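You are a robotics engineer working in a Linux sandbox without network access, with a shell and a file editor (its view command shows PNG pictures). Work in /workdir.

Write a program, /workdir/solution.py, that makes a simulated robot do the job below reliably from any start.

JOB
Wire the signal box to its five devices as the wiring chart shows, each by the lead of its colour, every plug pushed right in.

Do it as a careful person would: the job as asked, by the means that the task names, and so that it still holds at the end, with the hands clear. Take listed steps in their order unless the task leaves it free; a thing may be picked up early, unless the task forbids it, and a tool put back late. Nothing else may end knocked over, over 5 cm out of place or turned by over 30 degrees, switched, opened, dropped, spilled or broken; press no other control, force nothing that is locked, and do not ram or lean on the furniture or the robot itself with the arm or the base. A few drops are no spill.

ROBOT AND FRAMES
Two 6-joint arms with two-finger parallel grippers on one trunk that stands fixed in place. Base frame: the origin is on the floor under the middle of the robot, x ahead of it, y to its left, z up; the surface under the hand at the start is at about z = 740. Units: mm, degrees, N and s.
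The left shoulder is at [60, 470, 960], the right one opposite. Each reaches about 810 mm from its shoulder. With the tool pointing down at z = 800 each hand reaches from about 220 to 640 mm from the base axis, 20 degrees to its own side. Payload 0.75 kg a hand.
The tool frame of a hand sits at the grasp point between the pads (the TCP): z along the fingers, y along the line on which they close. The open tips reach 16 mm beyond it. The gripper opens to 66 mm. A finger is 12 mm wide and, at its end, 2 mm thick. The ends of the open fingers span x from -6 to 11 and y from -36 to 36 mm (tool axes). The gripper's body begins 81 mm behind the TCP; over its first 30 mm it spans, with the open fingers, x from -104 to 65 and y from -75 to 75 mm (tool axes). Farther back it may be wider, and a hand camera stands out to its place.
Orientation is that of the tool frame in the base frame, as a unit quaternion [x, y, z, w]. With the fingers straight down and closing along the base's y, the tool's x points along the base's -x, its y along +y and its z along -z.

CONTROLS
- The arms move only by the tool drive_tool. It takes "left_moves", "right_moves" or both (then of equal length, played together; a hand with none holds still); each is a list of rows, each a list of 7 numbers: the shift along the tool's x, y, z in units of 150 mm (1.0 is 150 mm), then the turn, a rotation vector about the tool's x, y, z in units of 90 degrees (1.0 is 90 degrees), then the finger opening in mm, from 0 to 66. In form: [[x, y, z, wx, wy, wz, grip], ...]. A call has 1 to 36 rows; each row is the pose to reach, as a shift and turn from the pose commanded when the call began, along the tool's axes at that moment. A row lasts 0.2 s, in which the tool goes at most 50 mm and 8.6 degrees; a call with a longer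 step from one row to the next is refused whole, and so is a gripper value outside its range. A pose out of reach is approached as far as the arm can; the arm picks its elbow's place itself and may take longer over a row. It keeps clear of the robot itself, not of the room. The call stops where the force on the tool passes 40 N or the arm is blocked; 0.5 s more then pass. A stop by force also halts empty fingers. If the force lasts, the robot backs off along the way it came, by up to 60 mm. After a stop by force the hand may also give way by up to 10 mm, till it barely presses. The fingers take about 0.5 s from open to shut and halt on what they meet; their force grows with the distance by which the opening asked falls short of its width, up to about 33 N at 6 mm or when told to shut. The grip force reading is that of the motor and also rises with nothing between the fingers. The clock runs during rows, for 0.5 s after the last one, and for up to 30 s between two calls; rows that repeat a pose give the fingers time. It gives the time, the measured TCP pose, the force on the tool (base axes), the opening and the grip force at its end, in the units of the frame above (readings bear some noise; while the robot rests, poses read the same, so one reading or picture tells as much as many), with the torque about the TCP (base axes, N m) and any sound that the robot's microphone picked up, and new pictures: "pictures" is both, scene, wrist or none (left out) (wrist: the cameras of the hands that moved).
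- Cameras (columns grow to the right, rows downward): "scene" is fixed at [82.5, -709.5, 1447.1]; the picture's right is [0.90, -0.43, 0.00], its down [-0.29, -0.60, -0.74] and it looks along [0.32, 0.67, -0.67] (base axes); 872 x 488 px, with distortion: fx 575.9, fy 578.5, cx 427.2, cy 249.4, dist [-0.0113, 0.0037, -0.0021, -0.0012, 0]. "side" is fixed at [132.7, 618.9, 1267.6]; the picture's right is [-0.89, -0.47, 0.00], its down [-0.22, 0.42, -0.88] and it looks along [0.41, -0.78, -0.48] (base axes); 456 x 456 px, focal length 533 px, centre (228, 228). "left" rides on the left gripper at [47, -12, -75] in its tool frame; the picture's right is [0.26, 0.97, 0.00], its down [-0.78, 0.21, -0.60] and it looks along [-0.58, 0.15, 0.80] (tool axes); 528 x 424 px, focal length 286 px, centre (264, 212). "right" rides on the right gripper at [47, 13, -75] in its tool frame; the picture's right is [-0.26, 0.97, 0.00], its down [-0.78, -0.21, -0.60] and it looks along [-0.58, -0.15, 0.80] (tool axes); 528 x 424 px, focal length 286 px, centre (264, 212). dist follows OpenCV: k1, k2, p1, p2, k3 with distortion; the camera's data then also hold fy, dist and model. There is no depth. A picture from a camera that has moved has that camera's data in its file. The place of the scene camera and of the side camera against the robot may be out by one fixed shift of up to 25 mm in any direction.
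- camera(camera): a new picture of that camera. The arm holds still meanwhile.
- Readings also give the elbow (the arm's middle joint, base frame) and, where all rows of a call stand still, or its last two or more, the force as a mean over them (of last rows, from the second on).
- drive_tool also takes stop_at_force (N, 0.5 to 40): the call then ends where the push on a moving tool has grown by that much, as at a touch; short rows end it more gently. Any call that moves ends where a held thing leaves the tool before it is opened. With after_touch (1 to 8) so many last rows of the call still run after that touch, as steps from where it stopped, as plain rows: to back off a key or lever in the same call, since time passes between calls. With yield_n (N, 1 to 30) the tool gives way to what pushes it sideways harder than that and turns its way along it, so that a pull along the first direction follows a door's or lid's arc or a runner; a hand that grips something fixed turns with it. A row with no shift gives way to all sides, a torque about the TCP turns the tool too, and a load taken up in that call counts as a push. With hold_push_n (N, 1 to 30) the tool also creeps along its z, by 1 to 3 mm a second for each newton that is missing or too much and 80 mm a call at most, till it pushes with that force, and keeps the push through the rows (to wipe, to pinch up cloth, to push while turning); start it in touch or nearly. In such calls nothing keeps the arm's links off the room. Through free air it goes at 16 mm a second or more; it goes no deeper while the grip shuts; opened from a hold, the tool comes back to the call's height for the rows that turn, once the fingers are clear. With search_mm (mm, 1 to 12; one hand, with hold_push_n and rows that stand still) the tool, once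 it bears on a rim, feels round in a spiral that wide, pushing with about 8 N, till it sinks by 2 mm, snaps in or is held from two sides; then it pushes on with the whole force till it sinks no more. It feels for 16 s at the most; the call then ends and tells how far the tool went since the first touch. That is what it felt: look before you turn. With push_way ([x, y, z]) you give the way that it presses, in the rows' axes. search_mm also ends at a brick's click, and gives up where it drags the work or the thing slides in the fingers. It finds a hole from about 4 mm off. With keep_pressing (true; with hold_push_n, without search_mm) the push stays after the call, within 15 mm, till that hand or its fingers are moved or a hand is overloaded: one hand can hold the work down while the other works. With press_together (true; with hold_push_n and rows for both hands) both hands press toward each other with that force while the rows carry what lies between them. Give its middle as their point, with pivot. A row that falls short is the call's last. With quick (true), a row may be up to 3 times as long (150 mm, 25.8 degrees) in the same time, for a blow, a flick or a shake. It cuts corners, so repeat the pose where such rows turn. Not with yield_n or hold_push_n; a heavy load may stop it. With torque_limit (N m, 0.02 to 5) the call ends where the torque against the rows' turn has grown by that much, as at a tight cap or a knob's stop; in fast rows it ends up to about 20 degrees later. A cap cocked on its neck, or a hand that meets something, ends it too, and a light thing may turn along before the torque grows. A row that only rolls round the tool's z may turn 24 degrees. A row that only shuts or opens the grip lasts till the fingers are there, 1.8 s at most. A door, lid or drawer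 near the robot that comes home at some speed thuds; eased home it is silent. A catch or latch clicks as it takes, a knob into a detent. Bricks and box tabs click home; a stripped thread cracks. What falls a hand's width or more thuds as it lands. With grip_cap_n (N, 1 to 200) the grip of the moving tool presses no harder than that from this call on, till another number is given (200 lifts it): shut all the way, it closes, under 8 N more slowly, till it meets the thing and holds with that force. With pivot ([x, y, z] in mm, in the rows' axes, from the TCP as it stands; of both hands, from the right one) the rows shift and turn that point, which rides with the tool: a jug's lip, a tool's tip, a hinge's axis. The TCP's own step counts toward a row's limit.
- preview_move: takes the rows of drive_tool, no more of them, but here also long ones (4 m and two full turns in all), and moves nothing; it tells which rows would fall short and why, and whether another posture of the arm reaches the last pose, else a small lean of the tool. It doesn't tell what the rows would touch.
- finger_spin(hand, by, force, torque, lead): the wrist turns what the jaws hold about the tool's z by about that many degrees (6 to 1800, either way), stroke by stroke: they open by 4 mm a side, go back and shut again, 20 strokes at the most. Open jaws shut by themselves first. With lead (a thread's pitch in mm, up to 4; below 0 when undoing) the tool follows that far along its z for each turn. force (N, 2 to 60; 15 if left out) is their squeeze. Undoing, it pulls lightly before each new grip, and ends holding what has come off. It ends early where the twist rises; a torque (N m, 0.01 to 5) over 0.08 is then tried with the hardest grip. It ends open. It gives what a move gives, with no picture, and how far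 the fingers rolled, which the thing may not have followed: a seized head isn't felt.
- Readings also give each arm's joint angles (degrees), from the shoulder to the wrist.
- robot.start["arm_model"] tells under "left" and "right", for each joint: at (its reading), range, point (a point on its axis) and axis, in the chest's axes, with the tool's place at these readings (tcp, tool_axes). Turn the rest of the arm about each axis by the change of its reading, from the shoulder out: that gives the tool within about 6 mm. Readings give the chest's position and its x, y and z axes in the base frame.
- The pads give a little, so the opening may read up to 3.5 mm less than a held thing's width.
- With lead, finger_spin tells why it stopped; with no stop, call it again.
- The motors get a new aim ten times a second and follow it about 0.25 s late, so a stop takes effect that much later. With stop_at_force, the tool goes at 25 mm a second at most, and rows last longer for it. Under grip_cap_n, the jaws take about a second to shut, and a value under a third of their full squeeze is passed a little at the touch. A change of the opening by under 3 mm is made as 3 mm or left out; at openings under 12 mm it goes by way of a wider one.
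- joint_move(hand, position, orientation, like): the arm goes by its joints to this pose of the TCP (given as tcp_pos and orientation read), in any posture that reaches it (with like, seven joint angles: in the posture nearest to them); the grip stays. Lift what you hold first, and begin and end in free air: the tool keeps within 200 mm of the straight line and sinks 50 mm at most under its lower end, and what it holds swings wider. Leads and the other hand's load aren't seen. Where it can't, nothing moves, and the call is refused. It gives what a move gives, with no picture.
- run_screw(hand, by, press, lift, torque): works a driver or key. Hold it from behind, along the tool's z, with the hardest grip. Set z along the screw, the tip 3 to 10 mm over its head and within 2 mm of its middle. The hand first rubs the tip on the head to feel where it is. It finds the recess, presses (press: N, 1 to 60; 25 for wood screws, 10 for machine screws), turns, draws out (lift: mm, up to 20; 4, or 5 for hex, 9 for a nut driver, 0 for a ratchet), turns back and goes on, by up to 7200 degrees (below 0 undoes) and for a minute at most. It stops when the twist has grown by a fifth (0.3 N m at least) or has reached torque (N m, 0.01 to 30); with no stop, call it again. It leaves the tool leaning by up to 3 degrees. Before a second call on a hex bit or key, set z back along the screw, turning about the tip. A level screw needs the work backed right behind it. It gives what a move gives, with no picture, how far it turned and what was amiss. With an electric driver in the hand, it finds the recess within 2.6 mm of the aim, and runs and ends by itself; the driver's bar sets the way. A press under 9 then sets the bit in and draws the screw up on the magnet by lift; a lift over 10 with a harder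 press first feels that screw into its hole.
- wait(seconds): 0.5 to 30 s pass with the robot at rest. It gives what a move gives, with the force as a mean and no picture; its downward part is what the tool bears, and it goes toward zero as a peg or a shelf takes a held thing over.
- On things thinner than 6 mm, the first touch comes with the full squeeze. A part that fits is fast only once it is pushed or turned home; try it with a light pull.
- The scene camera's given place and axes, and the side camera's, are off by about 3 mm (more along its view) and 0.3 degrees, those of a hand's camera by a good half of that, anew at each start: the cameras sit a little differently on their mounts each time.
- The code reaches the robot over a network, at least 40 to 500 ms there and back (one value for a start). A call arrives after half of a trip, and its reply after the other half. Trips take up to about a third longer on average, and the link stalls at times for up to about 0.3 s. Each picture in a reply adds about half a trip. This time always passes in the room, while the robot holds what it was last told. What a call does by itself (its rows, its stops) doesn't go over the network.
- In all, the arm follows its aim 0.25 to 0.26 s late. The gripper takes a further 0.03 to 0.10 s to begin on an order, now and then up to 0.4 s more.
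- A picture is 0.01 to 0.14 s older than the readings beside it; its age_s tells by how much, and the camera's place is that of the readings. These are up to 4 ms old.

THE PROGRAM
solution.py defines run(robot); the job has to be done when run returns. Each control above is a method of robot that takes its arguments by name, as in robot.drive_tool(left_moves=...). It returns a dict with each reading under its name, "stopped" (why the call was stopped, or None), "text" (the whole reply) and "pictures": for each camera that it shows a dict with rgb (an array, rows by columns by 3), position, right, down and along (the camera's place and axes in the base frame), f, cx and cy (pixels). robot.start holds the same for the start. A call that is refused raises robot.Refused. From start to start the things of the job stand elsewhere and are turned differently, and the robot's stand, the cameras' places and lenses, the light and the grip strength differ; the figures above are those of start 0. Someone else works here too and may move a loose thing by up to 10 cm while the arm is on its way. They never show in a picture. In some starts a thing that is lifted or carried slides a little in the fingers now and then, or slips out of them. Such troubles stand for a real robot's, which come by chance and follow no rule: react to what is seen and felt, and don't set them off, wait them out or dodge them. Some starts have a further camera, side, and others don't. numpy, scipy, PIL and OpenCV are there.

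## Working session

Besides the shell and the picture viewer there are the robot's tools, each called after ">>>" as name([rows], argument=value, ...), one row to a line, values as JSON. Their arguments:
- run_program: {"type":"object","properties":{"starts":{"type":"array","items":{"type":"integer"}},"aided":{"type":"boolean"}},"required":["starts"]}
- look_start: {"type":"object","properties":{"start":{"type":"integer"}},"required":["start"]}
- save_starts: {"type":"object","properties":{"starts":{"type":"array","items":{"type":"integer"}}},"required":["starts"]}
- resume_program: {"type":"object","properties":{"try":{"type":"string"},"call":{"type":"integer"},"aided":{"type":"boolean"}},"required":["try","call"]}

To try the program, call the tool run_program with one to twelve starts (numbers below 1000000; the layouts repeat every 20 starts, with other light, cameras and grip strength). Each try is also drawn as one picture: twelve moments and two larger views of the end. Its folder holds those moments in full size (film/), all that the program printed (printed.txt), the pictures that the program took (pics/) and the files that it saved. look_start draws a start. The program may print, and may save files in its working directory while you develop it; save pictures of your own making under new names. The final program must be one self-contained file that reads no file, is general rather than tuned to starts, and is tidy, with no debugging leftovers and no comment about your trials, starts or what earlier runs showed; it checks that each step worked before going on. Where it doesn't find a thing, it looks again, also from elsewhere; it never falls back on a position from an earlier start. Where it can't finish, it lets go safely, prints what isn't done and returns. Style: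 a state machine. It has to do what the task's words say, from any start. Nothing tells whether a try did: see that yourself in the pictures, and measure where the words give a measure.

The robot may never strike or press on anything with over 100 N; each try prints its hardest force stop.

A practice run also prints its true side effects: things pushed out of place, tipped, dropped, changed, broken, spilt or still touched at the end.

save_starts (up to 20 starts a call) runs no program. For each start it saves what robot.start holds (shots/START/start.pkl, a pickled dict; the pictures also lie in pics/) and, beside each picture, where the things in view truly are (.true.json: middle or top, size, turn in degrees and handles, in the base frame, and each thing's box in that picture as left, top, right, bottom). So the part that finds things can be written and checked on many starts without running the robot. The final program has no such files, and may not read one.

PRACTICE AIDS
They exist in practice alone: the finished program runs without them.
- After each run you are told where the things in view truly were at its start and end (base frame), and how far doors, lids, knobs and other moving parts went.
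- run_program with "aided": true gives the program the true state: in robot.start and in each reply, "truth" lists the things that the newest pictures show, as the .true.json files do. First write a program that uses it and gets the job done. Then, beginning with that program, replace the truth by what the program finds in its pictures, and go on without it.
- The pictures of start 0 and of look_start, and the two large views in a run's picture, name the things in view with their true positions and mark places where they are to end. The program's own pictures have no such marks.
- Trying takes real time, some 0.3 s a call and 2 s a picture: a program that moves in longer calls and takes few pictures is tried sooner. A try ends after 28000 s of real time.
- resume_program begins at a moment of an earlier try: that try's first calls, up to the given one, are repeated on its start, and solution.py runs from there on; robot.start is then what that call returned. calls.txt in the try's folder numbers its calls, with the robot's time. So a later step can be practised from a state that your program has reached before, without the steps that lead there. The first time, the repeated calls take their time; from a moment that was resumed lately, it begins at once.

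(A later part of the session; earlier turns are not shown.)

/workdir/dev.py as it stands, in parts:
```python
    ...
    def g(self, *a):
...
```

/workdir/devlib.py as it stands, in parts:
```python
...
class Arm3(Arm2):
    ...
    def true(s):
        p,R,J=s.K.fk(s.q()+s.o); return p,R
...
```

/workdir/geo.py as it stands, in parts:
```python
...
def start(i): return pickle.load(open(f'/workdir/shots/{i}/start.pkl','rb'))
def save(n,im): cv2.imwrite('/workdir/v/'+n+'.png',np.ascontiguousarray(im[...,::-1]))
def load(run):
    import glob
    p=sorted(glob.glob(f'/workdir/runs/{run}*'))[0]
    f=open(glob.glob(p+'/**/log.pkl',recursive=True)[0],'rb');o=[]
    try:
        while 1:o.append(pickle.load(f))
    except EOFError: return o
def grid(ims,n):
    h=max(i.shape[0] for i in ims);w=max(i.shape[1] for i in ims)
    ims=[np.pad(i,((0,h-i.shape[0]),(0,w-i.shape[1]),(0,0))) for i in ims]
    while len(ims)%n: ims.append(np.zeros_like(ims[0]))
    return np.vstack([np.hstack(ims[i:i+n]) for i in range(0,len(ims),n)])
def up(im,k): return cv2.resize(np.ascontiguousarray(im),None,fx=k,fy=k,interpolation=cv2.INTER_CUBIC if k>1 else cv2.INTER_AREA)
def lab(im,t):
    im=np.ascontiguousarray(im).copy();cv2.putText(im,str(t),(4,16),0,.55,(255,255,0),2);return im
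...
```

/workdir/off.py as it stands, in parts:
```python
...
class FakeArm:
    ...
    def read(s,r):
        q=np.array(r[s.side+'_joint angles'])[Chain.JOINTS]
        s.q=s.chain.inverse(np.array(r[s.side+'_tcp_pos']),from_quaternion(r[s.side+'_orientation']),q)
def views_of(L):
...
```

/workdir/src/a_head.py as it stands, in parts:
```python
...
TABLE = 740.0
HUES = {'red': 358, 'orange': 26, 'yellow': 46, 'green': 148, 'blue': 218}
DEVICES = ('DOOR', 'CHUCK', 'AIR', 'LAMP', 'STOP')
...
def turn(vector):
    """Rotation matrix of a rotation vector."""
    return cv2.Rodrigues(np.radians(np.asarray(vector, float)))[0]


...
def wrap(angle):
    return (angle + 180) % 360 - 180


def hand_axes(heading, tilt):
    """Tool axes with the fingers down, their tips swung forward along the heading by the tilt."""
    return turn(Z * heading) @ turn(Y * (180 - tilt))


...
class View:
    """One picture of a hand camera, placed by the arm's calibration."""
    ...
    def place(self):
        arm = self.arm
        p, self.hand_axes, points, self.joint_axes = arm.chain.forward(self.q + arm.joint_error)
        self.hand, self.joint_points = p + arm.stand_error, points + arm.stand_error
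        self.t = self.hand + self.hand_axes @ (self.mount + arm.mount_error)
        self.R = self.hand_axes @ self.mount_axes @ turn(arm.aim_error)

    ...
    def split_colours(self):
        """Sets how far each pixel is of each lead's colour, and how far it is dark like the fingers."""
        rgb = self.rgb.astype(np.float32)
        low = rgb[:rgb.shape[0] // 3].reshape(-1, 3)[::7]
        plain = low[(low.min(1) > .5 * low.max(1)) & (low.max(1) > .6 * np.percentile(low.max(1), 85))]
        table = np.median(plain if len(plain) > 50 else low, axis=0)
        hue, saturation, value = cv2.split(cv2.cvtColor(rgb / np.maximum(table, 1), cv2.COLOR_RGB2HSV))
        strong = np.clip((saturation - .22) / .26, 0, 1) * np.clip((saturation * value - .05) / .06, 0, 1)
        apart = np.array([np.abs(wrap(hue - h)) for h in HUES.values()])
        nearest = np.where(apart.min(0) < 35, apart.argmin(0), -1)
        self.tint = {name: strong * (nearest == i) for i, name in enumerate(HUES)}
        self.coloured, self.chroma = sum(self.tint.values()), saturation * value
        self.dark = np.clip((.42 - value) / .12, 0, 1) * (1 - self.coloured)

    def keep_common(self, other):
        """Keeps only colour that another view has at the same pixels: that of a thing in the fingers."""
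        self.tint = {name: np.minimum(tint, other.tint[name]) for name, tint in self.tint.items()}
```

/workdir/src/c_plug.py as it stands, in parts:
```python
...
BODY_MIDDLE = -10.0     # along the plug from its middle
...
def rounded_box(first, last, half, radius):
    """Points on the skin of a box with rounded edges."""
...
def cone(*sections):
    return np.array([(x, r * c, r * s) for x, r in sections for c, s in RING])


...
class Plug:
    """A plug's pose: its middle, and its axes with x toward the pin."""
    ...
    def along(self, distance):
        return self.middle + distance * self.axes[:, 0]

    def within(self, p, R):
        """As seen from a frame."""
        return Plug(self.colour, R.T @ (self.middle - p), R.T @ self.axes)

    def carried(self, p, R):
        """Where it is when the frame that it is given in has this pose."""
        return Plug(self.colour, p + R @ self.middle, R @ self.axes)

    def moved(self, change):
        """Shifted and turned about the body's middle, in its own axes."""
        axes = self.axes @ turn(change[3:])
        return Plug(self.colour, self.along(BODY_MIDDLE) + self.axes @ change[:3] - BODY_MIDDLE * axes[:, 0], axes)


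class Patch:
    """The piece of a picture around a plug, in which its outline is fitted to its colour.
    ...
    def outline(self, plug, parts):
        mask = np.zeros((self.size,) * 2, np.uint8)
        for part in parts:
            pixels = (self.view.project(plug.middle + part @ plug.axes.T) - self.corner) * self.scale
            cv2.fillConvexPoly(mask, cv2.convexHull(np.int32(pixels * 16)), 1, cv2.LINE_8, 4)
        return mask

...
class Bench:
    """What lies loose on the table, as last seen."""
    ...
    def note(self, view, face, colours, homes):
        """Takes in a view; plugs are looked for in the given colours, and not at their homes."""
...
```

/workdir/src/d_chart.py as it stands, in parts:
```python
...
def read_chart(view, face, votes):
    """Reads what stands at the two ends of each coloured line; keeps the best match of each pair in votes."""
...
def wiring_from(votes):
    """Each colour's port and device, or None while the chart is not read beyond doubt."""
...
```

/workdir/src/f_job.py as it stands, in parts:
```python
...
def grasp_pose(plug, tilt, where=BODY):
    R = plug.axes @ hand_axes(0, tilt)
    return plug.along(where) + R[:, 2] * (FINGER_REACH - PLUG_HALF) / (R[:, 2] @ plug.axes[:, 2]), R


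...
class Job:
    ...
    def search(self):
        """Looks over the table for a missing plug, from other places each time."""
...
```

```bash
cd /workdir && cat off.py; cat > a1.py <<'E'
from geo import *
A=pickle.load(open('aims.pkl','rb'))
pick=[('start5',22),('start5',282),('start5',411),('start8',264),('start11',335),('start6',593),('start18',424),('start2',278),('start18',73),('start15',225),('start3',97),('start18',295),('start5',65),('start5',180),('start8',381)]
ims=[]
for r,i in pick:
    a=[a for a in A if a['run'][4:]==r and a['i']==i][0]
    im=a['r']['pictures'][a['side']]['rgb'][::-1,::-1]
    ims.append(lab(up(im[150:330,190:340],2.4),'%s %d t%d'%(r,i,a['true']['tilt'])))
save('z',grid(ims,5))
E
python a1.py
```

```text
"""offline helpers"""
import sys,glob,time
import geo
from geo import load,save,grid,up,lab
src=''.join(open(f).read() for f in sorted(glob.glob('/workdir/src/*.py')))
exec(compile(src,'sol','exec'))
np.set_printoptions(precision=2,suppress=True,linewidth=220,sign=' ')
import __main__
class FakeArm:
    def __init__(s,start,side):
        s.side=side;s.chain=Chain(start,side);s.errors=np.zeros(15)
        s.joint_error,s.mount_error,s.aim_error,s.stand_error=np.split(s.errors,[6,9,12])
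    def read(s,r):
        q=np.array(r[s.side+'_joint angles'])[Chain.JOINTS]
        s.q=s.chain.inverse(np.array(r[s.side+'_tcp_pos']),from_quaternion(r[s.side+'_orientation']),q)
def views_of(L):
    arms={s:FakeArm(L[0][2],s) for s in('left','right')};V={}
    for i,(n,kw,r) in enumerate(L):
        if 'left_tcp_pos' in r:
            for a in arms.values(): a.read(r)
        for c in r.get('pictures',{}):
            if c in arms and i: V[i]=View(arms[c],r['pictures'][c]);V[i].truth=r.get('truth',[]);V[i].i=i
    return arms,V
```

View /workdir/v/z.png

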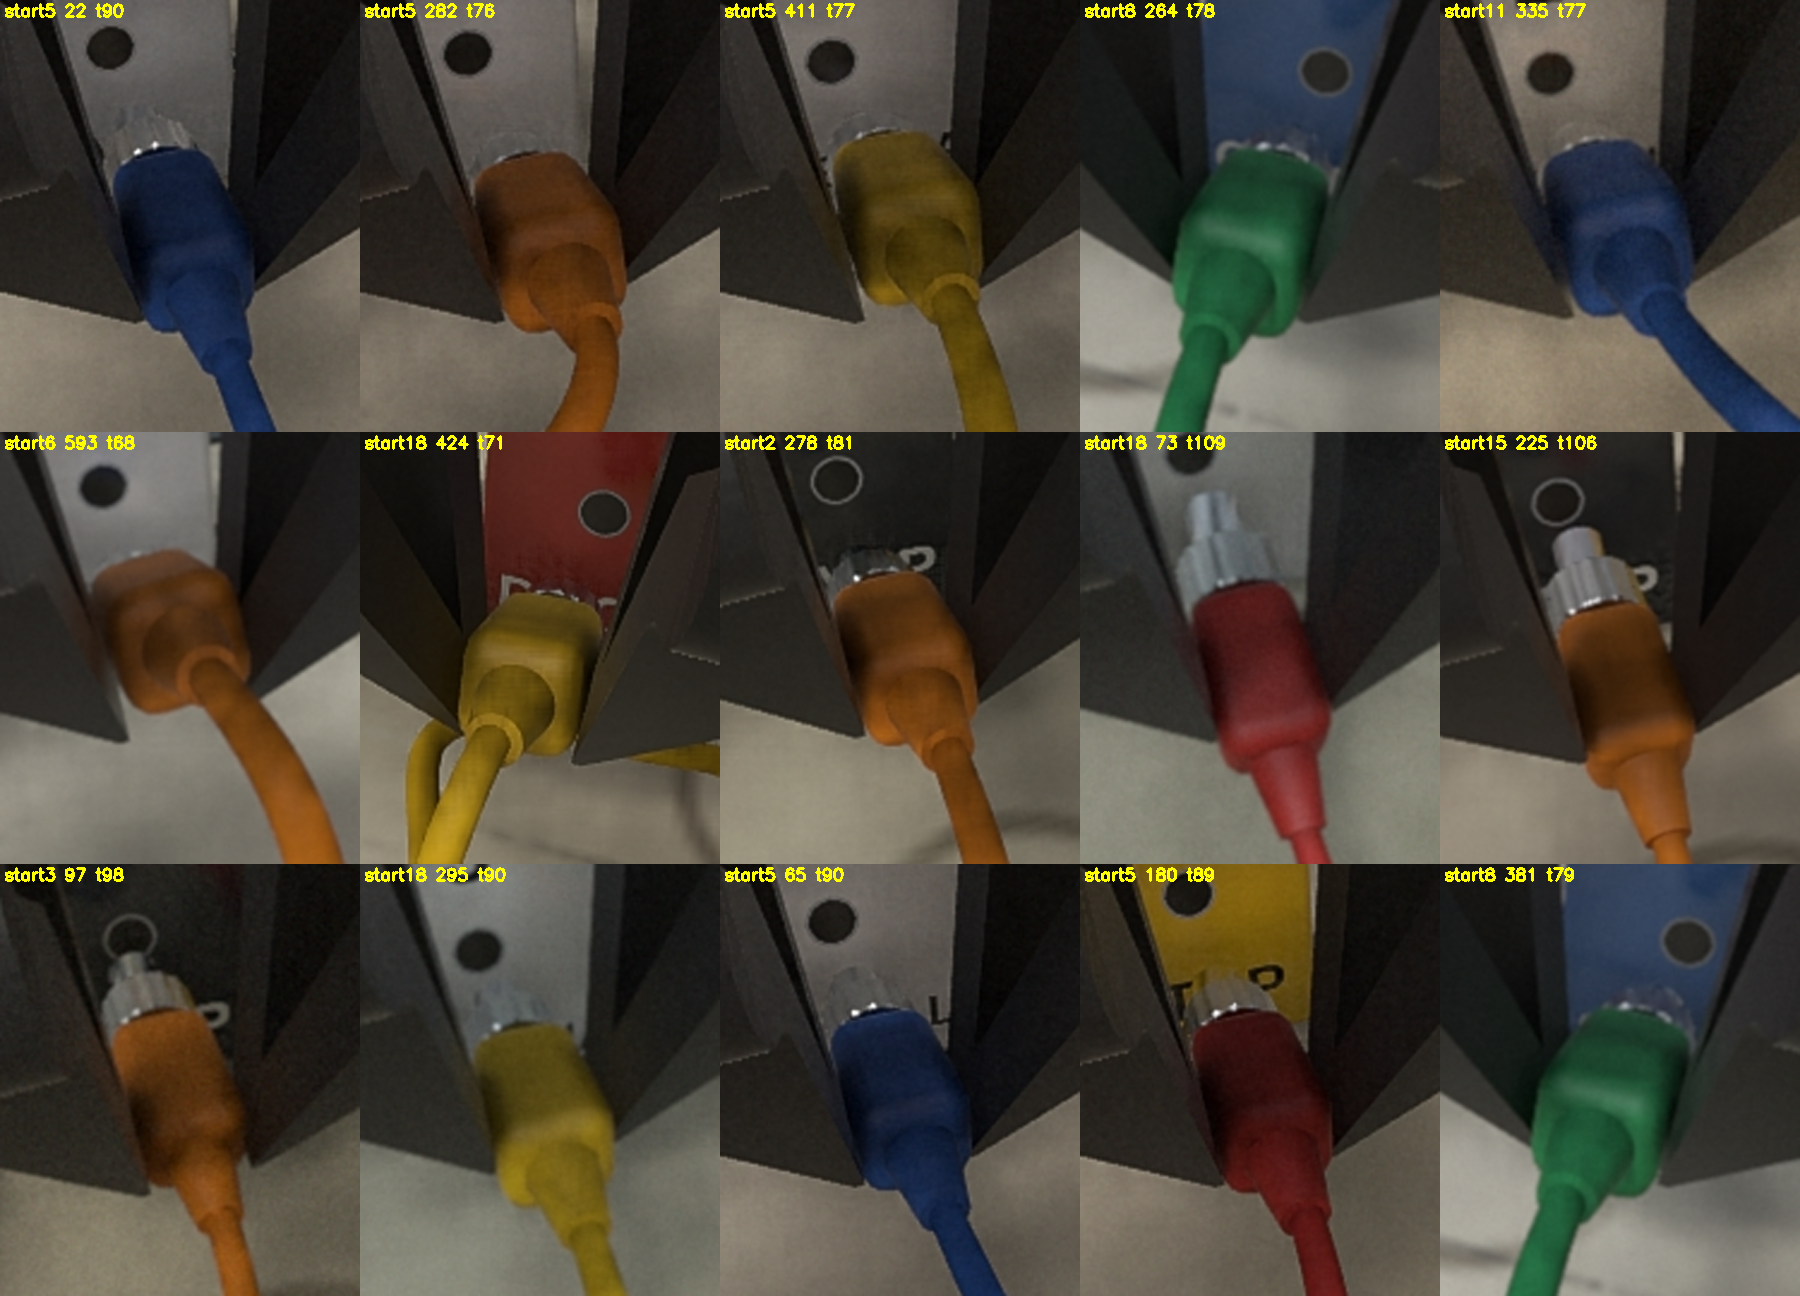

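```bash
cd /workdir && cat > c5.py <<'E'
from off import *
import json,os,pickle
rows=[];D=[]
for s in sorted(map(int,os.listdir('shots'))):
    st=geo.start(s)
    for cam in('left','right'):
        rgb=st['pictures'][cam]['rgb'].astype(np.float32)
        T=json.load(open(f'shots/{s}/pics/000_{cam}.true.json'))['things']
        low = rgb[:rgb.shape[0] // 3].reshape(-1, 3)[::7]
        plain = low[(low.min(1) > .5 * low.max(1)) & (low.max(1) > .6 * np.percentile(low.max(1), 85))]
        table=np.median(plain,axis=0)
        h,sa,v=cv2.split(cv2.cvtColor(rgb/table,cv2.COLOR_RGB2HSV))
        for t in T:
            if t['name'].endswith('plug') and 'box' in t:
                l,tp,r,b=t['box'];c=t['name'][:-5]
                m=(sa[tp:b,l:r]>.45)&(np.abs(wrap(h[tp:b,l:r]-HUES[c]))<22)&(v[tp:b,l:r]>.25)
                m=cv2.erode(np.uint8(m),np.ones((3,3)))>0
                if m.sum()>25:
                    px=rgb[tp:b,l:r][m];D.append((s,cam,c,table,px))
                    rows.append((s,cam,c,table,np.median(px,0),np.percentile(wrap(h[tp:b,l:r][m]-HUES[c])+HUES[c],[10,50,90]),(px.max(1)>248).mean(),np.median(sa[tp:b,l:r][m])))
pickle.dump(D,open('cols.pkl','wb'))
for c in HUES:
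    R=[r for r in rows if r[2]==c];H=np.array([r[5] for r in R]);print(c,len(R),'median hue pct',np.percentile(H[:,1],[0,5,50,95,100]),'p10 min',H[:,0].min(),'p90 max',H[:,2].max(),'sat',np.percentile([r[7] for r in R],[0,50,100]))
print('table max',np.percentile([r[3].max() for r in rows],[0,10,50,90,97,100]))
for r in sorted([r for r in rows if r[2]=='orange'],key=lambda r:-r[5][1])[:10]: print(r)
for r in sorted([r for r in rows if r[2]=='yellow'],key=lambda r:r[5][1])[:5]: print(r)
for r in sorted([r for r in rows if r[2]=='yellow'],key=lambda r:-r[5][1])[:5]: print(r)
L=load('014_start10');arms,V=views_of(L)
for i,pts in((8,[(163,337),(212,347),(60,380),(225,197),(222,143),(180,150),(180,202),(300,400),(130,30)]),(7,[(718-528,295),(555-528,365),(725-528,93),(300,400)])):
    im=V[i].rgb[::-1,::-1]
    print([im[y,x].tolist() for x,y in pts])
E
python c5.py
```

```text
red 119 median hue pct [ 355.89  357.32  358.56  359.7   360.  ] p10 min 354.9746398925781 p90 max 365.1471313476562 sat [ 0.57  0.63  0.69]
orange 190 median hue pct [ 26.83  28.21  29.37  30.63  33.82] p10 min 24.295620727539063 p90 max 43.604792785644534 sat [ 0.62  0.73  0.81]
yellow 159 median hue pct [ 45.58  46.89  47.62  48.84  57.72] p10 min 28.90790710449219 p90 max 61.24978332519531 sat [ 0.66  0.72  0.78]
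green 114 median hue pct [ 136.61  147.16  148.45  149.63  151.04] p10 min 134.62344665527343 p90 max 152.46045684814453 sat [ 0.53  0.58  0.61]
blue 163 median hue pct [ 221.7   221.94  222.87  223.68  224.13] p10 min 219.50365295410157 p90 max 225.16049499511718 sat [ 0.63  0.68  0.73]
table max [ 118.  147.  167.  193.  203.  240.]
(10, 'right', 'orange', array([ 240.,  210.,  169.], dtype=float32), array([ 245.,  150.,   55.], dtype=float32), array([ 28.53,  33.82,  42.27]), np.float64(0.4430379746835443), np.float32(0.6618765))
(10, 'right', 'orange', array([ 240.,  210.,  169.], dtype=float32), array([ 235.5,  141. ,   50. ], dtype=float32), array([ 27.96,  31.93,  43.6 ]), np.float64(0.3617021276595745), np.float32(0.68473625))
(117, 'left', 'orange', array([ 204.,  189.,  170.], dtype=float32), array([ 252.,  154.,   57.], dtype=float32), array([ 30.14,  31.77,  32.33]), np.float64(0.5961538461538461), np.float32(0.7280307))
(123, 'right', 'orange', array([ 201.,  179.,  156.], dtype=float32), array([ 251.,  148.,   52.], dtype=float32), array([ 28.94,  31.51,  33.08]), np.float64(0.5326876513317191), np.float32(0.7311477))
(110, 'left', 'orange', array([ 175.,  157.,  135.], dtype=float32), array([ 208.,  119.,   39.], dtype=float32), array([ 30.02,  31.24,  32.33]), np.float64(0.0), np.float32(0.7530863))
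(110, 'left', 'orange', array([ 175.,  157.,  135.], dtype=float32), array([ 210.,  121.,   40.], dtype=float32), array([ 29.84,  31.19,  32.24]), np.float64(0.0), np.float32(0.74487776))
(123, 'right', 'orange', array([ 201.,  179.,  156.], dtype=float32), array([ 238.,  136.,   49.], dtype=float32), array([ 27.76,  31.03,  33.43]), np.float64(0.4256120527306968), np.float32(0.72083324))
(123, 'left', 'orange', array([ 182.,  170.,  147.], dtype=float32), array([ 215.,  131.,   47.], dtype=float32), array([ 28.48,  30.93,  32.22]), np.float64(0.0), np.float32(0.7303703))
(136, 'right', 'orange', array([ 197.,  180.,  156.], dtype=float32), array([ 251.,  153.,   61.], dtype=float32), array([ 29.07,  30.86,  31.7 ]), np.float64(0.5461538461538461), np.float32(0.6929612))
(17, 'left', 'orange', array([ 191.,  179.,  157.], dtype=float32), array([ 235.,  143.,   50.], dtype=float32), array([ 28.8 ,  30.66,  32.19]), np.float64(0.0), np.float32(0.73485214))
(113, 'right', 'yellow', array([ 187.,  174.,  153.], dtype=float32), array([ 200.,  138.,   45.], dtype=float32), array([ 28.91,  45.58,  47.23]), np.float64(0.05333333333333334), np.float32(0.7187807))
(2, 'right', 'yellow', array([ 155.,  149.,  128.], dtype=float32), array([ 114.,   88.,   22.], dtype=float32), array([ 44.18,  45.77,  47.85]), np.float64(0.0), np.float32(0.7477212))
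(106, 'right', 'yellow', array([ 163.,  159.,  141.], dtype=float32), array([ 122.5,   95. ,   23. ], dtype=float32), array([ 43.13,  45.81,  48.36]), np.float64(0.0), np.float32(0.7488212))
(108, 'right', 'yellow', array([ 118.,  109.,   95.], dtype=float32), array([ 123.,   98.,   29.], dtype=float32), array([ 43.98,  46.38,  47.12]), np.float64(0.0), np.float32(0.65957105))
(113, 'left', 'yellow', array([ 180.,  179.,  168.], dtype=float32), array([ 209.,  176.,   63.], dtype=float32), array([ 45.76,  46.58,  47.43]), np.float64(0.0), np.float32(0.67337775))
(1, 'left', 'yellow', array([ 234.,  228.,  204.], dtype=float32), array([ 255. ,  240.5,   70. ], dtype=float32), array([ 49.2 ,  57.72,  61.25]), np.float64(0.7096774193548387), np.float32(0.6826479))
(1, 'left', 'yellow', array([ 234.,  228.,  204.], dtype=float32), array([ 255.,  238.,   70.], dtype=float32), array([ 49.89,  56.83,  58.85]), np.float64(0.8027210884353742), np.float32(0.68388134))
(110, 'left', 'yellow', array([ 175.,  157.,  135.], dtype=float32), array([ 212.,  166.,   43.], dtype=float32), array([ 46.48,  49.28,  50.03]), np.float64(0.0), np.float32(0.7371142))
(136, 'left', 'yellow', array([ 205.,  191.,  168.], dtype=float32), array([ 244.,  200.,   62.], dtype=float32), array([ 47.72,  49.15,  50.18]), np.float64(0.24050632911392406), np.float32(0.6900201))
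(19, 'left', 'yellow', array([ 169. ,  158. ,  148.5], dtype=float32), array([ 215.,  176.,   53.], dtype=float32), array([ 47.51,  49.07,  49.73]), np.float64(0.0), np.float32(0.71031517))
[[255, 172, 52], [255, 181, 57], [238, 186, 51], [150, 78, 15], [255, 224, 76], [255, 246, 161], [242, 165, 70], [229, 201, 158], [194, 177, 164]]
[[255, 187, 77], [151, 103, 22], [254, 180, 90], [198, 173, 133]]
```

```bash
cd /workdir && nproc && python - <<'E'
import re
s=open('src/a_head.py').read()
s=s.replace("HUES = {'red': 358, 'orange': 26, 'yellow': 46, 'green': 148, 'blue': 218}","HUES = {'red': 358, 'orange': 29, 'yellow': 48, 'green': 148, 'blue': 222}")
s=s.replace("""        strong = np.clip((saturation - .22)""","""        hue -= 7 * np.clip((rgb[..., 0] - 240) / 12, 0, 1)     # where red is overexposed, orange looks yellow
        strong = np.clip((saturation - .22)""")
open('src/a_head.py','w').write(s)
E
cat > c6.py <<'E'
from off import *
import pickle
from multiprocessing import Pool
def f(run):
    T=pickle.load(open('runs/%s/trace.pkl'%run,'rb'))[-1];L=load(run)[:13];arms,V=views_of(L)
    errs={t['side']:t['errors'] for t in pickle.load(open('runs/%s/trace.pkl'%run,'rb'))}
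    for s in arms: arms[s].errors[:]=errs[s]
    votes={};o=[]
    for i in (8,9,10):
        if i in V:
            V[i].place();read_chart(V[i],T['face'],votes);w=wiring_from(votes)
            o.append((i,bool(w),round(min(votes.get(k,0) for k in [('green','1'),('blue','2'),('yellow','3'),('red','4'),('orange','5'),('green','CHUCK'),('blue','AIR'),('yellow','DOOR'),('red','STOP'),('orange','LAMP')]),2)))
            if w: break
    b=Bench()
    for i in V:
        if i<9: V[i].place();b.note(V[i],T['face'],set(HUES),[])
    return run,o,''.join(sorted(p.colour[0].upper() if p.sure else p.colour[0] for p in b.plugs))
import os
runs=[d[5:] for d in sorted(glob.glob('runs/01[345]_*')) if os.path.exists(d+'/trace.pkl')]
cv2.setNumThreads(1)
with Pool(4) as p:
    for r in p.imap(f,runs): print(r)
E
sed -i 's#runs/{run}\*#runs/{run}#' geo.py; OMP_NUM_THREADS=1 OPENBLAS_NUM_THREADS=1 python c6.py; cat src/b_row.py
```

```text
2
('013_start0', [(8, True, np.float32(0.87))], 'BBGGOORRYY')
('013_start1', [(8, False, np.float32(0.4)), (9, True, np.float32(0.89))], 'BBGGOORRYY')
('013_start14', [(8, False, 0), (9, False, np.float32(0.29)), (10, True, np.float32(0.89))], 'BBGGOORRYY')
('013_start4', [(8, False, np.float32(0.4)), (9, True, np.float32(0.87))], 'BBGGOORRYY')
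('013_start5', [(8, False, 0), (9, True, np.float32(0.85))], 'BBGGOOORRYY')
('013_start8', [(8, False, np.float32(0.57)), (9, False, np.float32(0.57)), (10, True, np.float32(0.87))], 'BBGGOORRYY')
('014_start10', [(8, False, 0), (9, True, np.float32(0.89))], 'BBGGOORYYrr')
('014_start11', [(8, False, np.float32(0.4)), (9, True, np.float32(0.89))], 'BBGGOORRYY')
('014_start2', [(8, False, np.float32(0.53)), (9, True, np.float32(0.86))], 'BBGGOORRYY')
('014_start3', [(8, False, 0), (9, True, np.float32(0.89))], 'BBGGOORRYY')
('014_start6', [(8, False, np.float32(0.61)), (9, False, np.float32(0.61)), (10, True, np.float32(0.92))], 'BBGGOORYYr')
('014_start7', [(8, False, 0), (9, True, np.float32(0.86))], 'BBGGOORRYY')
('014_start9', [(8, True, np.float32(0.87))], 'BBGGOORRYy')
('015_start13', [(8, False, np.float32(0.4)), (9, True, np.float32(0.86))], 'BBGGOORRYY')
('015_start15', [(8, False, np.float32(0.53)), (9, False, np.float32(0.53)), (10, True, np.float32(0.9))], 'BBGGOORRYY')
('015_start16', [(8, True, np.float32(0.89))], 'BBGOORRYY')
('015_start17', [(8, True, np.float32(0.9))], 'BBGGOORRY')
('015_start18', [(8, False, np.float32(0.38)), (9, False, np.float32(0.38)), (10, True, np.float32(0.87))], 'BBGGOORRYY')
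('015_start19', [(8, False, 0), (9, True, np.float32(0.89))], 'BBGOORRYY')
# ------------------------------------------------------------------ lettering

def arc(x, y, rx, ry, first, last):
    a = np.radians(np.linspace(first, last, 16))
    return list(zip(x + rx * np.cos(a), y + ry * np.sin(a)))


CAP = 14.1
STEM = [(2.85, -1), (2.85, 15)]
FONT = {  # a bold sans: each letter as its width and its strokes
    ' ': (5.7, []),
    'A': (14.8, [[(1.6, -1), (7.1, 14), (7.7, 14), (13.1, -1)], [(4, 4.7), (10.8, 4.7)]]),
    'C': (14.8, [arc(7.9, 7.05, 5.55, 6.05, 42, 318)]),
    'D': (14.8, [STEM, [(3, 1.1)] + arc(6.6, 7.05, 5.8, 5.95, -90, 90) + [(3, 13)]]),
    'E': (13.7, [STEM, [(3, 13), (11.3, 13)], [(3, 7.1), (10.7, 7.1)], [(3, 1.1), (11.7, 1.1)]]),
    'G': (15.9, [arc(8.1, 7.05, 5.75, 6.05, 45, 305) + [(13.2, 3), (13.2, 6.3), (9.4, 6.3)]]),
    'H': (14.8, [STEM, [(11.9, -1), (11.9, 15)], [(3, 7.25), (11.9, 7.25)]]),
    'I': (5.7, [STEM]),
    'K': (14.8, [STEM, [(3.5, 5.6), (13.3, 15)], [(6.6, 8), (13.6, -1)]]),
    'L': (12.5, [STEM, [(3, 1.1), (10.8, 1.1)]]),
    'M': (17.1, [[(2.7, -1), (2.7, 14), (3.7, 14), (8.5, .3), (13.4, 14), (14.4, 14), (14.4, -1)]]),
    'N': (14.8, [[(2.7, -1), (2.7, 14), (3.3, 14), (11.5, 0), (12.1, 0), (12.1, 15)]]),
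    'O': (15.9, [arc(7.95, 7.05, 5.65, 6.05, 0, 180), arc(7.95, 7.05, 5.65, 6.05, 180, 360)]),
    'P': (13.7, [STEM, [(3, 6.1)] + arc(7.7, 9.55, 3.8, 3.45, -90, 90) + [(3, 13)]]),
    'R': (14.8, [STEM, [(3, 6.5)] + arc(8.3, 9.75, 3.7, 3.25, -90, 90) + [(3, 13)], [(8.7, 6.2), (13.3, -1)]]),
    'S': (13.7, [arc(6.7, 10.4, 4.2, 2.75, 15, 255) + arc(6.8, 4, 4.6, 3.05, 75, -165)]),
    'T': (12.5, [[(6.25, -1), (6.25, 13)], [(1.4, 13), (11.1, 13)]]),
    'U': (14.8, [[(2.7, 15)] + arc(7.35, 5.4, 4.65, 4.45, 180, 360) + [(12, 15)]]),
    '1': (11.4, [[(2.3, 10.9), (5.9, 13.4), (6.2, 13.4), (6.2, 1)], [(2.4, .9), (9.7, .9)]]),
    '2': (11.4, [arc(5.7, 10.1, 3.3, 3.05, 165, -35) + [(3, 3.4), (1.9, 1.1), (9.5, 1.1)]]),
    '3': (11.4, [arc(5.6, 10.3, 3.25, 2.85, 160, -100), arc(5.6, 4.15, 3.6, 3.2, 100, -165)]),
    '4': (11.4, [[(8.05, -1), (8.05, 14), (7.4, 14), (1.3, 4.3), (1.3, 3.9), (10.1, 3.9)]]),
    '5': (11.4, [[(8.9, 13), (3, 13), (2.5, 7.3)] + arc(5.7, 4.7, 3.65, 3.75, 125, -155)]),
}


def text_width(text):
    return sum(FONT[c][0] for c in text)


def lettering(text, height, width, step, span=None):
    """Ink picture of a text, or of a span of it, in pixels of the given step."""
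    k, pad = 12, 4
    ink = np.zeros((int((CAP + 2 * pad) * k), int((text_width(text) + 2 * pad) * k)), np.uint8)
    for i, c in enumerate(text):
        for stroke in FONT[c][1]:
            for x in pad + text_width(text[:i]) + np.array([-.2, .2]):
                line = np.array([(x + a, pad + CAP - b) for a, b in stroke]) * k - .5
                cv2.polylines(ink, [np.int32(line * 16)], False, 255, int(2.35 * k), cv2.LINE_8, 4)
    ink[:int((pad - .1) * k)] = ink[int((pad + CAP + .1) * k):] = 0
    first, last = span or (0, text_width(text))
    sx, sy = step * k * text_width(text) / width, step * k * CAP / height
    w, h = int((last - first) * k / sx + 2.4 / step), int((height + 3) / step)
    M = np.array([[sx, 0, (pad + (first + last) / 2) * k - .5 - (w - 1) / 2 * sx],
                  [0, sy, (pad + CAP / 2) * k - .5 - (h - 1) / 2 * sy]])
    ink = cv2.GaussianBlur(ink.astype(np.float32) / 255, (0, 0), .4 * sx)
    return cv2.warpAffine(ink, M, (w, h), flags=cv2.INTER_LINEAR | cv2.WARP_INVERSE_MAP)


def likeness(image, ink):
    """Normalised correlation at each shift; a faint grain keeps blank areas from matching."""
    grain = np.float32(np.add.outer(np.arange(image.shape[0]), np.arange(image.shape[1])) % 2)
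    return cv2.matchTemplate(image + 2 * grain, ink, cv2.TM_CCOEFF_NORMED)


# ------------------------------------------------------------------ the box and the devices

UNITS = ('BOX',) + DEVICES
SOCKET_HEIGHT = 42.0
PORT_PITCH = 40.0
DEVICE_LABELS = {  # letter height, width, and whether the letters on the face are light
    'DOOR': (10.2, 45.0, True), 'CHUCK': (9.3, 44.7, True), 'AIR': (11.0, 27.1, False),
    'LAMP': (11.0, 44.0, True), 'STOP': (11.0, 40.8, False)}


class Mark:
    """A socket or a piece of lettering; its offset counts from the middle of its unit's front foot."""

    def __init__(self, unit, offset, ink, step, on_top=False, socket=None, weight=1):
        self.unit, self.offset, self.ink, self.step = unit, np.array(offset, float), np.float32(ink), step
        self.down, self.normal = (-X, Z) if on_top else (-Z, -X)
        self.socket, self.weight = socket, weight

    def scores(self, view, place, across, upward):
        """How well it matches at each shift from the place."""
        h, w = self.ink.shape
        flat = view.flatten(view.value if self.socket else view.gray, place, -Y * self.step, self.down * self.step,
                            w + 2 * int(across / self.step), h + 2 * int(upward / self.step))
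        blur = max(.6, .8 * np.linalg.norm(place - view.t) / view.f / self.step)
        ink = cv2.GaussianBlur(self.ink, (0, 0), blur, borderType=cv2.BORDER_REPLICATE)
        return likeness(flat, ink)

    def best(self, scores, view, place):
        """The best match's score and pixel."""
        i, j = np.unravel_index(scores.argmax(), scores.shape)
        rows, columns = scores.shape
        if not (0 < i < rows - 1 and 0 < j < columns - 1):
            return 0, None
        di, dj = (.5 * (a - c) / min(a - 2 * b + c, -1e-9) for a, b, c in (scores[i - 1:i + 2, j], scores[i, j - 1:j + 2]))
        shift = -Y * (j + dj - columns // 2) + self.down * (i + di - rows // 2)
        return scores[i, j], view.project(place + self.step * shift)


def make_marks(step, by_letter):
    marks = []

    def text(unit, words, offset, height, width, light=False, on_top=False):
        whole = text_width(words)
        spans = [(text_width(words[:i]), text_width(words[:i + 1])) for i, c in enumerate(words) if c != ' ']
        for span in spans if by_letter else [(0, whole)]:
            ink = lettering(words, height, width, step, span) * (1 if light else -1)
            middle = offset - Y * (sum(span) - whole) / 2 * width / whole
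            marks.append(Mark(unit, middle, ink, step, on_top, weight=min(len(words), 3)))

    def socket(unit, name, y):
        n = int(8.5 / step)
        radius = np.hypot(*np.mgrid[-n:n + 1, -n:n + 1]) * step
        hole, rim = (np.clip((r - radius) / step + .5, 0, 1) for r in (5.05, 5.9))
        ink = rim - hole if unit == 'LAMP' else -hole
        marks.append(Mark(unit, (0, y, SOCKET_HEIGHT), ink, step, socket=name))

    for name, (height, width, light) in DEVICE_LABELS.items():
        socket(name, name, 0)
        text(name, name, np.array([0, .2, 15.3]), height, width, light)
        if by_letter:
            text(name, name, np.array([12.7, .2, 70.3]), height, width, on_top=True)
    for i, port in enumerate(PORTS):
        y = PORT_PITCH * (2 - i)
        socket('BOX', port, y)
        text('BOX', port, np.array([0, y + .15, 64.4]), 13.4, 11)
        if by_letter:
            text('BOX', port, np.array([16.3, y + .15, 80.3]), 15.6, 13, on_top=True)
    text('BOX', 'CELL SIGNALS', np.array([0, .1, 14.15]), 9, 90.3)
    return marks


class Row:
    """Where the box and the devices stand, fitted together with the errors of both arms."""
    ARM_SPREAD = np.r_[2, 1.5, 1.5, 5, 2, 5, [2] * 3, [.2] * 3, [4] * 3]

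    def __init__(self, arms):
        self.arms, self.views = arms, []
        self.words, self.letters = make_marks(1., False), make_marks(.35, True)
        self.sockets = {m.socket: m for m in self.letters if m.socket}
        self.face, self.y = None, {}

    def place(self, mark):
        return np.array([self.face, self.y[mark.unit], TABLE]) + mark.offset

    def socket(self, name):
        return self.place(self.sockets[name])

    def socket_seen(self, name, view):
        """The socket's place as this view alone shows it."""
        for mark, pixel in view.sightings:
            if mark.socket == name:
                ray = view.R @ np.r_[pixel - view.centre, view.f]
                return view.t + ray * (self.face - view.t[0]) / ray[0]
        return self.socket(name)

    def search(self, view, calibrated=False):
        """Looks for the units anywhere ahead."""
        R, t, best = view.R, view.t, None
        for roll in [0] if calibrated else (-8, -4, 0, 4, 8):
            view.R, view.t = turn(X * roll) @ R, view.hand + turn(X * roll) @ (t - view.hand)
            for face in [self.face] if calibrated else view.hand[0] + np.arange(80, 281, 25):
                foot = np.array([face, view.t[1], TABLE])
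                scores = [m.scores(view, foot + m.offset, 220, 35) for m in self.words]
                votes = {unit: cv2.blur(sum(m.weight * cv2.dilate(np.clip(s - .5, 0, 1), np.ones((5, 5)))
                                            for m, s in zip(self.words, scores) if m.unit == unit), (5, 5))
                         for unit in UNITS}
                total = cv2.dilate(np.array([v.max(1) for v in votes.values()]), np.ones((1, 7))).sum(0)
                if best is None or total.max() > best[0]:
                    best = total.max(), total.argmax(), foot, scores, votes, view.R, view.t
        _, level, foot, scores, votes, view.R, view.t = best
        rows, columns = np.indices(scores[0].shape)
        for unit, vote in votes.items():
            i, j = np.unravel_index(np.where(np.abs(rows - level) < 7, vote, 0).argmax(), vote.shape)
            if vote[i, j] < (2 if unit == 'BOX' else .9):
                continue
            near = np.hypot(rows - i, columns - j) < 7
            for mark, score in zip(self.words, scores):
                if mark.unit == unit:
                    match, pixel = mark.best(np.where(near, score, score - 1), view, foot + mark.offset)
                    if match > .65:
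                        view.sightings.append((mark, pixel))
            self.y.setdefault(unit, foot[1] - (j - vote.shape[1] // 2))
            self.face = self.face or foot[0]
        view.place()
        if view not in self.views:
            self.views.append(view)

    def measure(self, view, reach=4.):
        """Finds the single letters and sockets near where they are expected."""
        view.sightings = []
        for mark in self.letters:
            if mark.unit not in self.y:
                continue
            place = self.place(mark)
            distance = np.linalg.norm(view.t - place)
            if view.sees(place) and distance < 400 and (view.t - place) @ mark.normal > .35 * distance:
                match, pixel = mark.best(mark.scores(view, place, reach, reach), view, place)
                if match > .72:
                    view.sightings.append((mark, pixel))
        if view not in self.views:
            self.views.append(view)

    def misses(self, view):
        """How many pixels each sighting lies off."""
        return np.array([np.linalg.norm(view.project(self.place(m)) - pixel) for m, pixel in view.sightings])

    def adjust(self, noises):
        """Robust Gauss-Newton steps over all sightings, one for each pixel noise given."""
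        size = len(self.ARM_SPREAD)
        for noise in noises:
            prior = np.r_[np.tile(self.ARM_SPREAD ** -2., 2), np.full(1 + len(UNITS), 1e-4)]
            A, b = np.diag(prior), -prior * np.r_[self.arms[0].errors, self.arms[1].errors, np.zeros(1 + len(UNITS))]
            for view in (v for v in self.views if v.sightings):
                P = np.array([self.place(m) for m, _ in view.sightings])
                d, n, first = (P - view.t) @ view.R, len(P), size * self.arms.index(view.arm)
                moves = np.zeros((n, len(b), 3))
                moves[:, first:first + size] = np.concatenate([
                    -np.radians(np.cross(view.joint_axes, P[:, None] - view.joint_points)) @ view.R,
                    np.tile(-view.hand_axes.T @ view.R, (n, 1, 1)),
                    np.radians(np.cross(d[:, None], np.eye(3))),
                    np.tile(-view.R, (n, 1, 1))], axis=1)
                moves[:, 2 * size] = X @ view.R
                moves[range(n), [2 * size + 1 + UNITS.index(m.unit) for m, _ in view.sightings]] = Y @ view.R
                depth = d[:, None, 2:]
                J = view.f * (moves[..., :2] - moves[..., 2:] * d[:, None, :2] / depth) / depth
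                error = np.array([pixel for _, pixel in view.sightings]) - view.project(P)
                weight = 1 / (noise ** 2 + (error ** 2).sum(1) / 4)
                A += np.einsum('n,nik,njk->ij', weight, J, J, optimize=True)
                b += np.einsum('n,nik,nk->i', weight, J, error)
            step = np.linalg.solve(A, b)
            for i, arm in enumerate(self.arms):
                arm.errors += step[i * size:(i + 1) * size]
            self.face += step[2 * size]
            for unit in self.y:
                self.y[unit] += step[2 * size + 1 + UNITS.index(unit)]
            for view in self.views:
                view.place()

    def calibrate(self):
        self.adjust((30, 15, 8, 4, 2, 1.5, 1.5))
        for reach in (4., 2.5):
            for view in self.views:
                self.measure(view, reach)
            self.adjust((2, 1, .5, .5))
```

```bash
cd /workdir && cat > a2.py <<'E'
from off import *
import pickle,re
cv2.setNumThreads(1)
A=[a for a in pickle.load(open('aims.pkl','rb')) if a['true']]
def setup(a):
    arm=FakeArm(a['start'],a['side']);arm.errors[:]=a['t']['errors']
    arm.read(a['r0']);o=View(arm,a['r0']['pictures'][a['side']]);arm.read(a['r']);v=View(arm,a['r']['pictures'][a['side']]);v.keep_common(o)
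    m=re.search(r'held \[(.*?)\] \[(.*?)\]',a['line']);mid,tv=[np.array(g.split(),float) for g in m.groups()]
    old=Plug(a['col'],mid,hand_axes(0,a['tilt']).T@turn(tv)).carried(v.hand,v.hand_axes)
    flat=Plug(a['col'],np.zeros(3),np.eye(3));nom=flat.within(*grasp_pose(flat,a['tilt'])).carried(v.hand,v.hand_axes)
    return v,old,nom
def pitch(p): return 90+np.degrees(np.arcsin(p.axes[2,0]))
E
cat > a3.py <<'E'
from a2 import *
SH=dict(r=4.5,b0=5,b1=3.3,bl=-32.5,roi=26,half=8.,last=2.5)
for x in sys.argv[1:]:
    k,v=x.split('=');SH[k]=float(v)
PARTS=(rounded_box(-22.5,SH['last'],SH['half'],SH['r']),cone((-22,SH['b0']),(SH['bl'],SH['b1'])))
CAB=cone((0,2.25),(-30,2.25))
def sc(P,plug,bend):
    mask=P.outline(plug,PARTS+(CAB@turn(np.r_[0,bend]).T+X*SH['bl'],))
    return cv2.mean(P.g2,mask)[0]*cv2.countNonZero(mask)/9
def profile(v,old,nom,pitches):
    P=Patch(v,old,covered=0);yy,xx=np.indices(P.gain.shape)
    P.g2=P.gain*np.float32(np.hypot(yy-135,xx-135)<3*SH['roi'])
    sp=np.array([4,2,3,4,20,25]);st=np.array([.3,.4,.4,.5,.5,.4]);out={}
    base=Plug(old.colour,old.along(BODY_MIDDLE)-BODY_MIDDLE*nom.axes[:,0],nom.axes)
    def pl(x,p): c=x*sp;return base.moved(np.r_[c[:3],0,-p,c[3]]),c[4:]
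    for seq in pitches:
        x=out[0][1] if 0 in out else np.zeros(6)
        for p in seq:
            for size in ((1,.5) if not out else (.6,)):
                r=minimize(lambda x:x@x-sc(P,*pl(x,p)),x,method='Nelder-Mead',options={'initial_simplex':x+np.r_[[0*x],size*np.diag(st)],'xatol':.02,'fatol':.2,'maxfev':200});x=r.x
            out[p]=(-r.fun,x,pl(x,p))
    return P,out
def f(a):
    v,old,nom=setup(a);t=time.time()
    P,out=profile(v,old,nom,([0,3,6,9,12,15,18,21],[-3,-6,-9,-12,-15,-18,-21,-24]))
    ps=sorted(out);s=np.array([out[p][0] for p in ps]);b=ps[s.argmax()]
    return a['run'][4:],a['i'],a['true']['tilt']-pitch(nom),b,s-s.max(),time.time()-t,out[b][2]
if __name__=='__main__':
    from multiprocessing import Pool
    B=[a for k,a in enumerate(A) if abs(a['true']['tilt']-90)>2 or k%5==0]
    with Pool(2) as p: R=p.map(f,B)
    pickle.dump(R,open('a3.pkl','wb'))
    for r in sorted(R,key=lambda r:r[2]): print('%-8s %3d true %5.1f est %3d'%r[:4],' '.join('%3d'%x for x in r[4]))
    e=np.array([r[3]-r[2] for r in R]);print('mean',e.mean(),'sd',e.std(),'time',np.mean([r[5] for r in R]))
E
OMP_NUM_THREADS=1 OPENBLAS_NUM_THREADS=1 python a3.py
```

```text
start6   593 true -21.8 est -15 -21  -9  -1   0  -6 -10 -17 -25 -34 -39 -42 -45 -50 -54 -57 -61
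start18  424 true -18.4 est  -9 -34 -23 -13  -3   0   0  -2  -6  -8 -14 -18 -22 -26 -30 -34 -37
start5   282 true -13.5 est  -9 -18 -14  -6  -2  -2   0  -1  -4  -8 -12 -17 -23 -27 -29 -35 -38
start11  335 true -13.2 est  -9 -34 -24 -14 -12  -3   0   0  -1  -4  -5  -8 -12 -17 -20 -23 -27
start5   411 true -12.9 est -12 -39 -28 -17  -8   0  -1  -1  -1  -3  -6 -11 -13 -16 -20 -23 -25
start8   264 true -11.7 est  -6 -39 -29 -18  -9  -2   0   0  -1  -2  -4  -7  -9 -11 -14 -15 -18
start8   381 true -11.5 est  -9 -41 -31 -22 -12  -5   0   0   0  -2  -5  -8 -11 -13 -15 -17 -19
start2   278 true  -8.6 est  -3 -41 -29 -19 -14  -8  -5  -1   0  -1  -3  -7 -10 -12 -14 -17 -20
start5   469 true  -8.0 est  -3 -43 -35 -25 -14  -6  -3   0   0   0  -2  -5  -8 -10 -12 -15 -16
start5   530 true  -8.0 est  -6 -35 -24 -23 -13  -5   0   0   0  -1  -3  -6  -8 -10 -13 -15 -17
start11  381 true  -7.1 est  -3 -38 -27 -19 -16  -7  -1   0   0   0  -2  -5  -7 -10 -13 -16 -16
start16  346 true  -6.1 est   0 -54 -43 -35 -23 -12  -5  -1   0   0   0  -3  -5  -7 -10 -12 -14
start19  422 true  -4.2 est   0 -44 -35 -25 -18 -13  -5  -1   0   0  -1  -3  -5  -9 -11 -12 -13
start13  242 true  -3.8 est   0 -45 -35 -24 -15 -13  -6  -4  -1   0  -1  -3  -6  -8 -10 -13 -15
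start6   365 true  -3.8 est   0 -55 -44 -40 -28 -18 -11  -7  -2   0   0  -2  -3  -6  -8 -10 -12
start4   209 true  -3.7 est   0 -46 -37 -25 -17  -9  -6  -1   0   0  -1  -3  -5  -7  -9 -11 -12
start1   336 true  -3.3 est   0 -37 -31 -21 -14 -11  -7  -2  -1   0  -1  -3  -4  -7  -8 -10 -11
start13  287 true  -3.2 est   0 -40 -33 -23 -13  -8  -4  -1   0   0  -1  -4  -6  -8  -9 -12 -14
start14  317 true  -2.5 est   0 -44 -35 -26 -17 -10  -6  -2  -1   0  -2  -2  -5  -7  -9 -11 -12
start0   482 true  -2.5 est   3 -59 -50 -42 -32 -21 -15  -7  -3   0   0  -1  -2  -5  -6  -8  -9
start0   347 true  -2.2 est   0 -54 -45 -34 -23 -14 -11  -6  -1   0  -1  -2  -4  -6  -8  -9 -10
start6   290 true  -1.8 est   0 -34 -25 -18 -13  -7  -4  -1   0   0  -1  -1  -3  -4  -5  -6  -7
start0   392 true  -1.6 est   0 -51 -43 -34 -25 -18 -11  -5  -1   0  -1  -2  -4  -6  -6  -8 -10
start9   299 true  -1.5 est   0 -38 -30 -21 -13  -9  -4  -2   0   0   0  -3  -4  -6  -6  -7  -8
start17   87 true  -0.9 est  -3 -38 -30 -21 -13  -8  -5  -1   0   0   0   0  -1  -3  -4  -5  -7
start5   136 true  -0.5 est  -3 -35 -28 -20 -13  -8  -4  -1   0   0  -1  -1  -2  -3  -4  -5  -6
start11  123 true  -0.1 est   3 -52 -43 -34 -25 -16 -11  -6  -2   0   0  -1  -1  -3  -5  -7  -8
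start16  129 true  -0.0 est   0 -55 -44 -35 -26 -16  -9  -4  -2   0   0   0  -1  -3  -4  -4  -6
start15  158 true   0.1 est   3 -53 -44 -34 -25 -17 -11  -4  -2   0   0   0  -1  -2  -5  -7  -8
start0   201 true   0.1 est   3 -56 -49 -40 -30 -21 -13  -7  -3   0   0  -1  -2  -3  -5  -6  -9
start7   267 true   0.2 est   3 -46 -37 -27 -19 -13  -9  -5  -1   0   0  -1  -3  -4  -5  -7  -8
start1   103 true   0.2 est   3 -48 -38 -31 -21 -13  -8  -5  -2   0   0  -1  -2  -4  -5  -6  -8
start3   227 true   0.2 est   3 -54 -46 -36 -26 -16  -9  -5  -2   0   0  -1  -3  -3  -5  -6  -8
start13  394 true   0.3 est   6 -66 -57 -48 -39 -28 -19 -11  -4  -1   0   0  -1  -2  -4  -6  -7
start13  164 true   0.3 est   0 -51 -42 -35 -23 -15  -8  -4  -2   0   0  -1  -2  -5  -6  -8  -9
start19  227 true   0.4 est   3 -51 -43 -34 -24 -15 -10  -4  -1   0   0   0  -1  -3  -5  -6  -7
start18   23 true   0.4 est   0 -43 -35 -26 -19 -12  -6  -3  -1   0   0  -2  -4  -5  -8  -9 -11
start2    74 true   0.4 est   3 -47 -38 -30 -21 -13  -8  -3  -2   0   0   0  -2  -4  -5  -6  -8
start11  271 true   0.4 est   9 -54 -47 -37 -28 -20 -13  -6  -3   0   0   0   0   0  -1  -3  -4
start17  232 true   0.6 est   3 -54 -43 -34 -24 -15 -11  -7  -3  -1   0  -1  -1  -3  -4  -5  -5
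start14  100 true   0.6 est   3 -53 -43 -33 -22 -14 -11  -7  -2   0   0  -1  -2  -3  -5  -6  -7
start16  298 true   0.6 est   3 -58 -49 -38 -27 -19 -12  -6  -3   0   0  -1  -2  -4  -6  -7  -8
start1   272 true   0.7 est   9 -60 -52 -42 -33 -23 -16 -10  -5  -2   0  -2   0  -1  -3  -4  -4
start5   341 true   0.9 est   3 -48 -38 -28 -19 -12  -7  -4  -1   0   0  -1  -2  -4  -6  -8 -10
start7   141 true   0.9 est   3 -57 -47 -36 -27 -20 -11  -7  -4   0   0   0  -1  -3  -3  -4  -7
start9   150 true   0.9 est   3 -61 -54 -45 -34 -24 -16  -9  -5  -2   0  -1  -2  -3  -3  -4  -6
start2   227 true   1.1 est   3 -57 -50 -41 -31 -23 -17  -9  -4  -1   0  -2  -3  -5  -7  -8  -8
start8   144 true   1.2 est   3 -53 -42 -32 -22 -16  -9  -5  -1   0   0   0  -1  -3  -4  -4  -6
start4   117 true   1.3 est   6 -68 -59 -48 -38 -28 -20 -12  -7  -3   0   0   0  -1  -2  -3  -5
start0    21 true   1.5 est   6 -59 -50 -40 -30 -21 -15  -9  -5  -1  -1   0  -1  -2  -3  -4  -6
start18  228 true   1.6 est   3 -55 -46 -38 -29 -20 -14  -8  -4  -1   0  -1  -1  -3  -5  -6  -8
start14  291 true   1.9 est   3 -56 -46 -36 -25 -20 -14  -9  -4   0   0  -1  -2  -5  -6  -5  -7
start6    75 true   2.1 est   3 -53 -44 -35 -24 -22 -14  -6  -4  -1   0   0  -1  -2  -3  -5  -6
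start6   245 true   2.2 est   6 -44 -33 -27 -18 -14  -9  -5  -2   0   0   0  -1  -1  -2  -3  -4
start15  395 true   2.3 est   3 -56 -48 -38 -28 -20 -12  -7  -3   0   0   0  -1  -2  -3  -5  -7
start4   300 true   2.4 est   9 -49 -39 -31 -23 -17 -11  -7  -3   0   0   0   0   0   0  -2  -3
start18  321 true   3.0 est   3 -57 -49 -40 -29 -21 -13  -9  -5  -1   0   0   0  -1  -1  -3  -4
start8    73 true   3.3 est   3 -49 -40 -31 -23 -15  -9  -6  -3   0   0   0  -2  -3  -5  -6  -7
start4    40 true   3.4 est   3 -54 -47 -36 -28 -21 -14  -8  -4  -1   0   0  -2  -3  -4  -5  -6
start8   198 true   4.0 est   9 -77 -68 -58 -49 -40 -28 -18 -12  -5  -1   0   0  -1  -4  -6  -7
start7   116 true   5.1 est   6 -52 -45 -36 -28 -19 -12  -7  -4  -1   0   0   0  -2  -2  -3  -4
start4   170 true   6.3 est   9 -41 -33 -25 -19 -14  -9  -6  -3  -1  -1   0   0   0   0   0  -2
start15  270 true   6.7 est   9 -50 -41 -33 -24 -18 -12  -7  -3  -2   0   0   0   0  -1  -2  -3
start3    97 true   8.8 est   6 -49 -42 -34 -26 -18 -12  -7  -3  -1   0   0   0   0  -1  -2  -2
start15  225 true  16.6 est  18 -51 -44 -39 -31 -23 -16 -13  -8  -5  -3  -2  -1  -1   0   0   0
start18  205 true  16.9 est  18 -39 -32 -25 -20 -15 -11  -9  -7  -5  -4  -3  -1  -1   0   0   0
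start18  118 true  18.7 est  21 -36 -29 -23 -18 -13 -10  -8  -5  -4  -3  -2  -1   0   0   0   0
start18   73 true  19.1 est  18 -29 -23 -18 -14 -11  -8  -5  -4  -3  -2  -2  -1   0   0   0   0
mean 2.735629692199957 sd 2.419816780922386 time 0.41779149279874916
```

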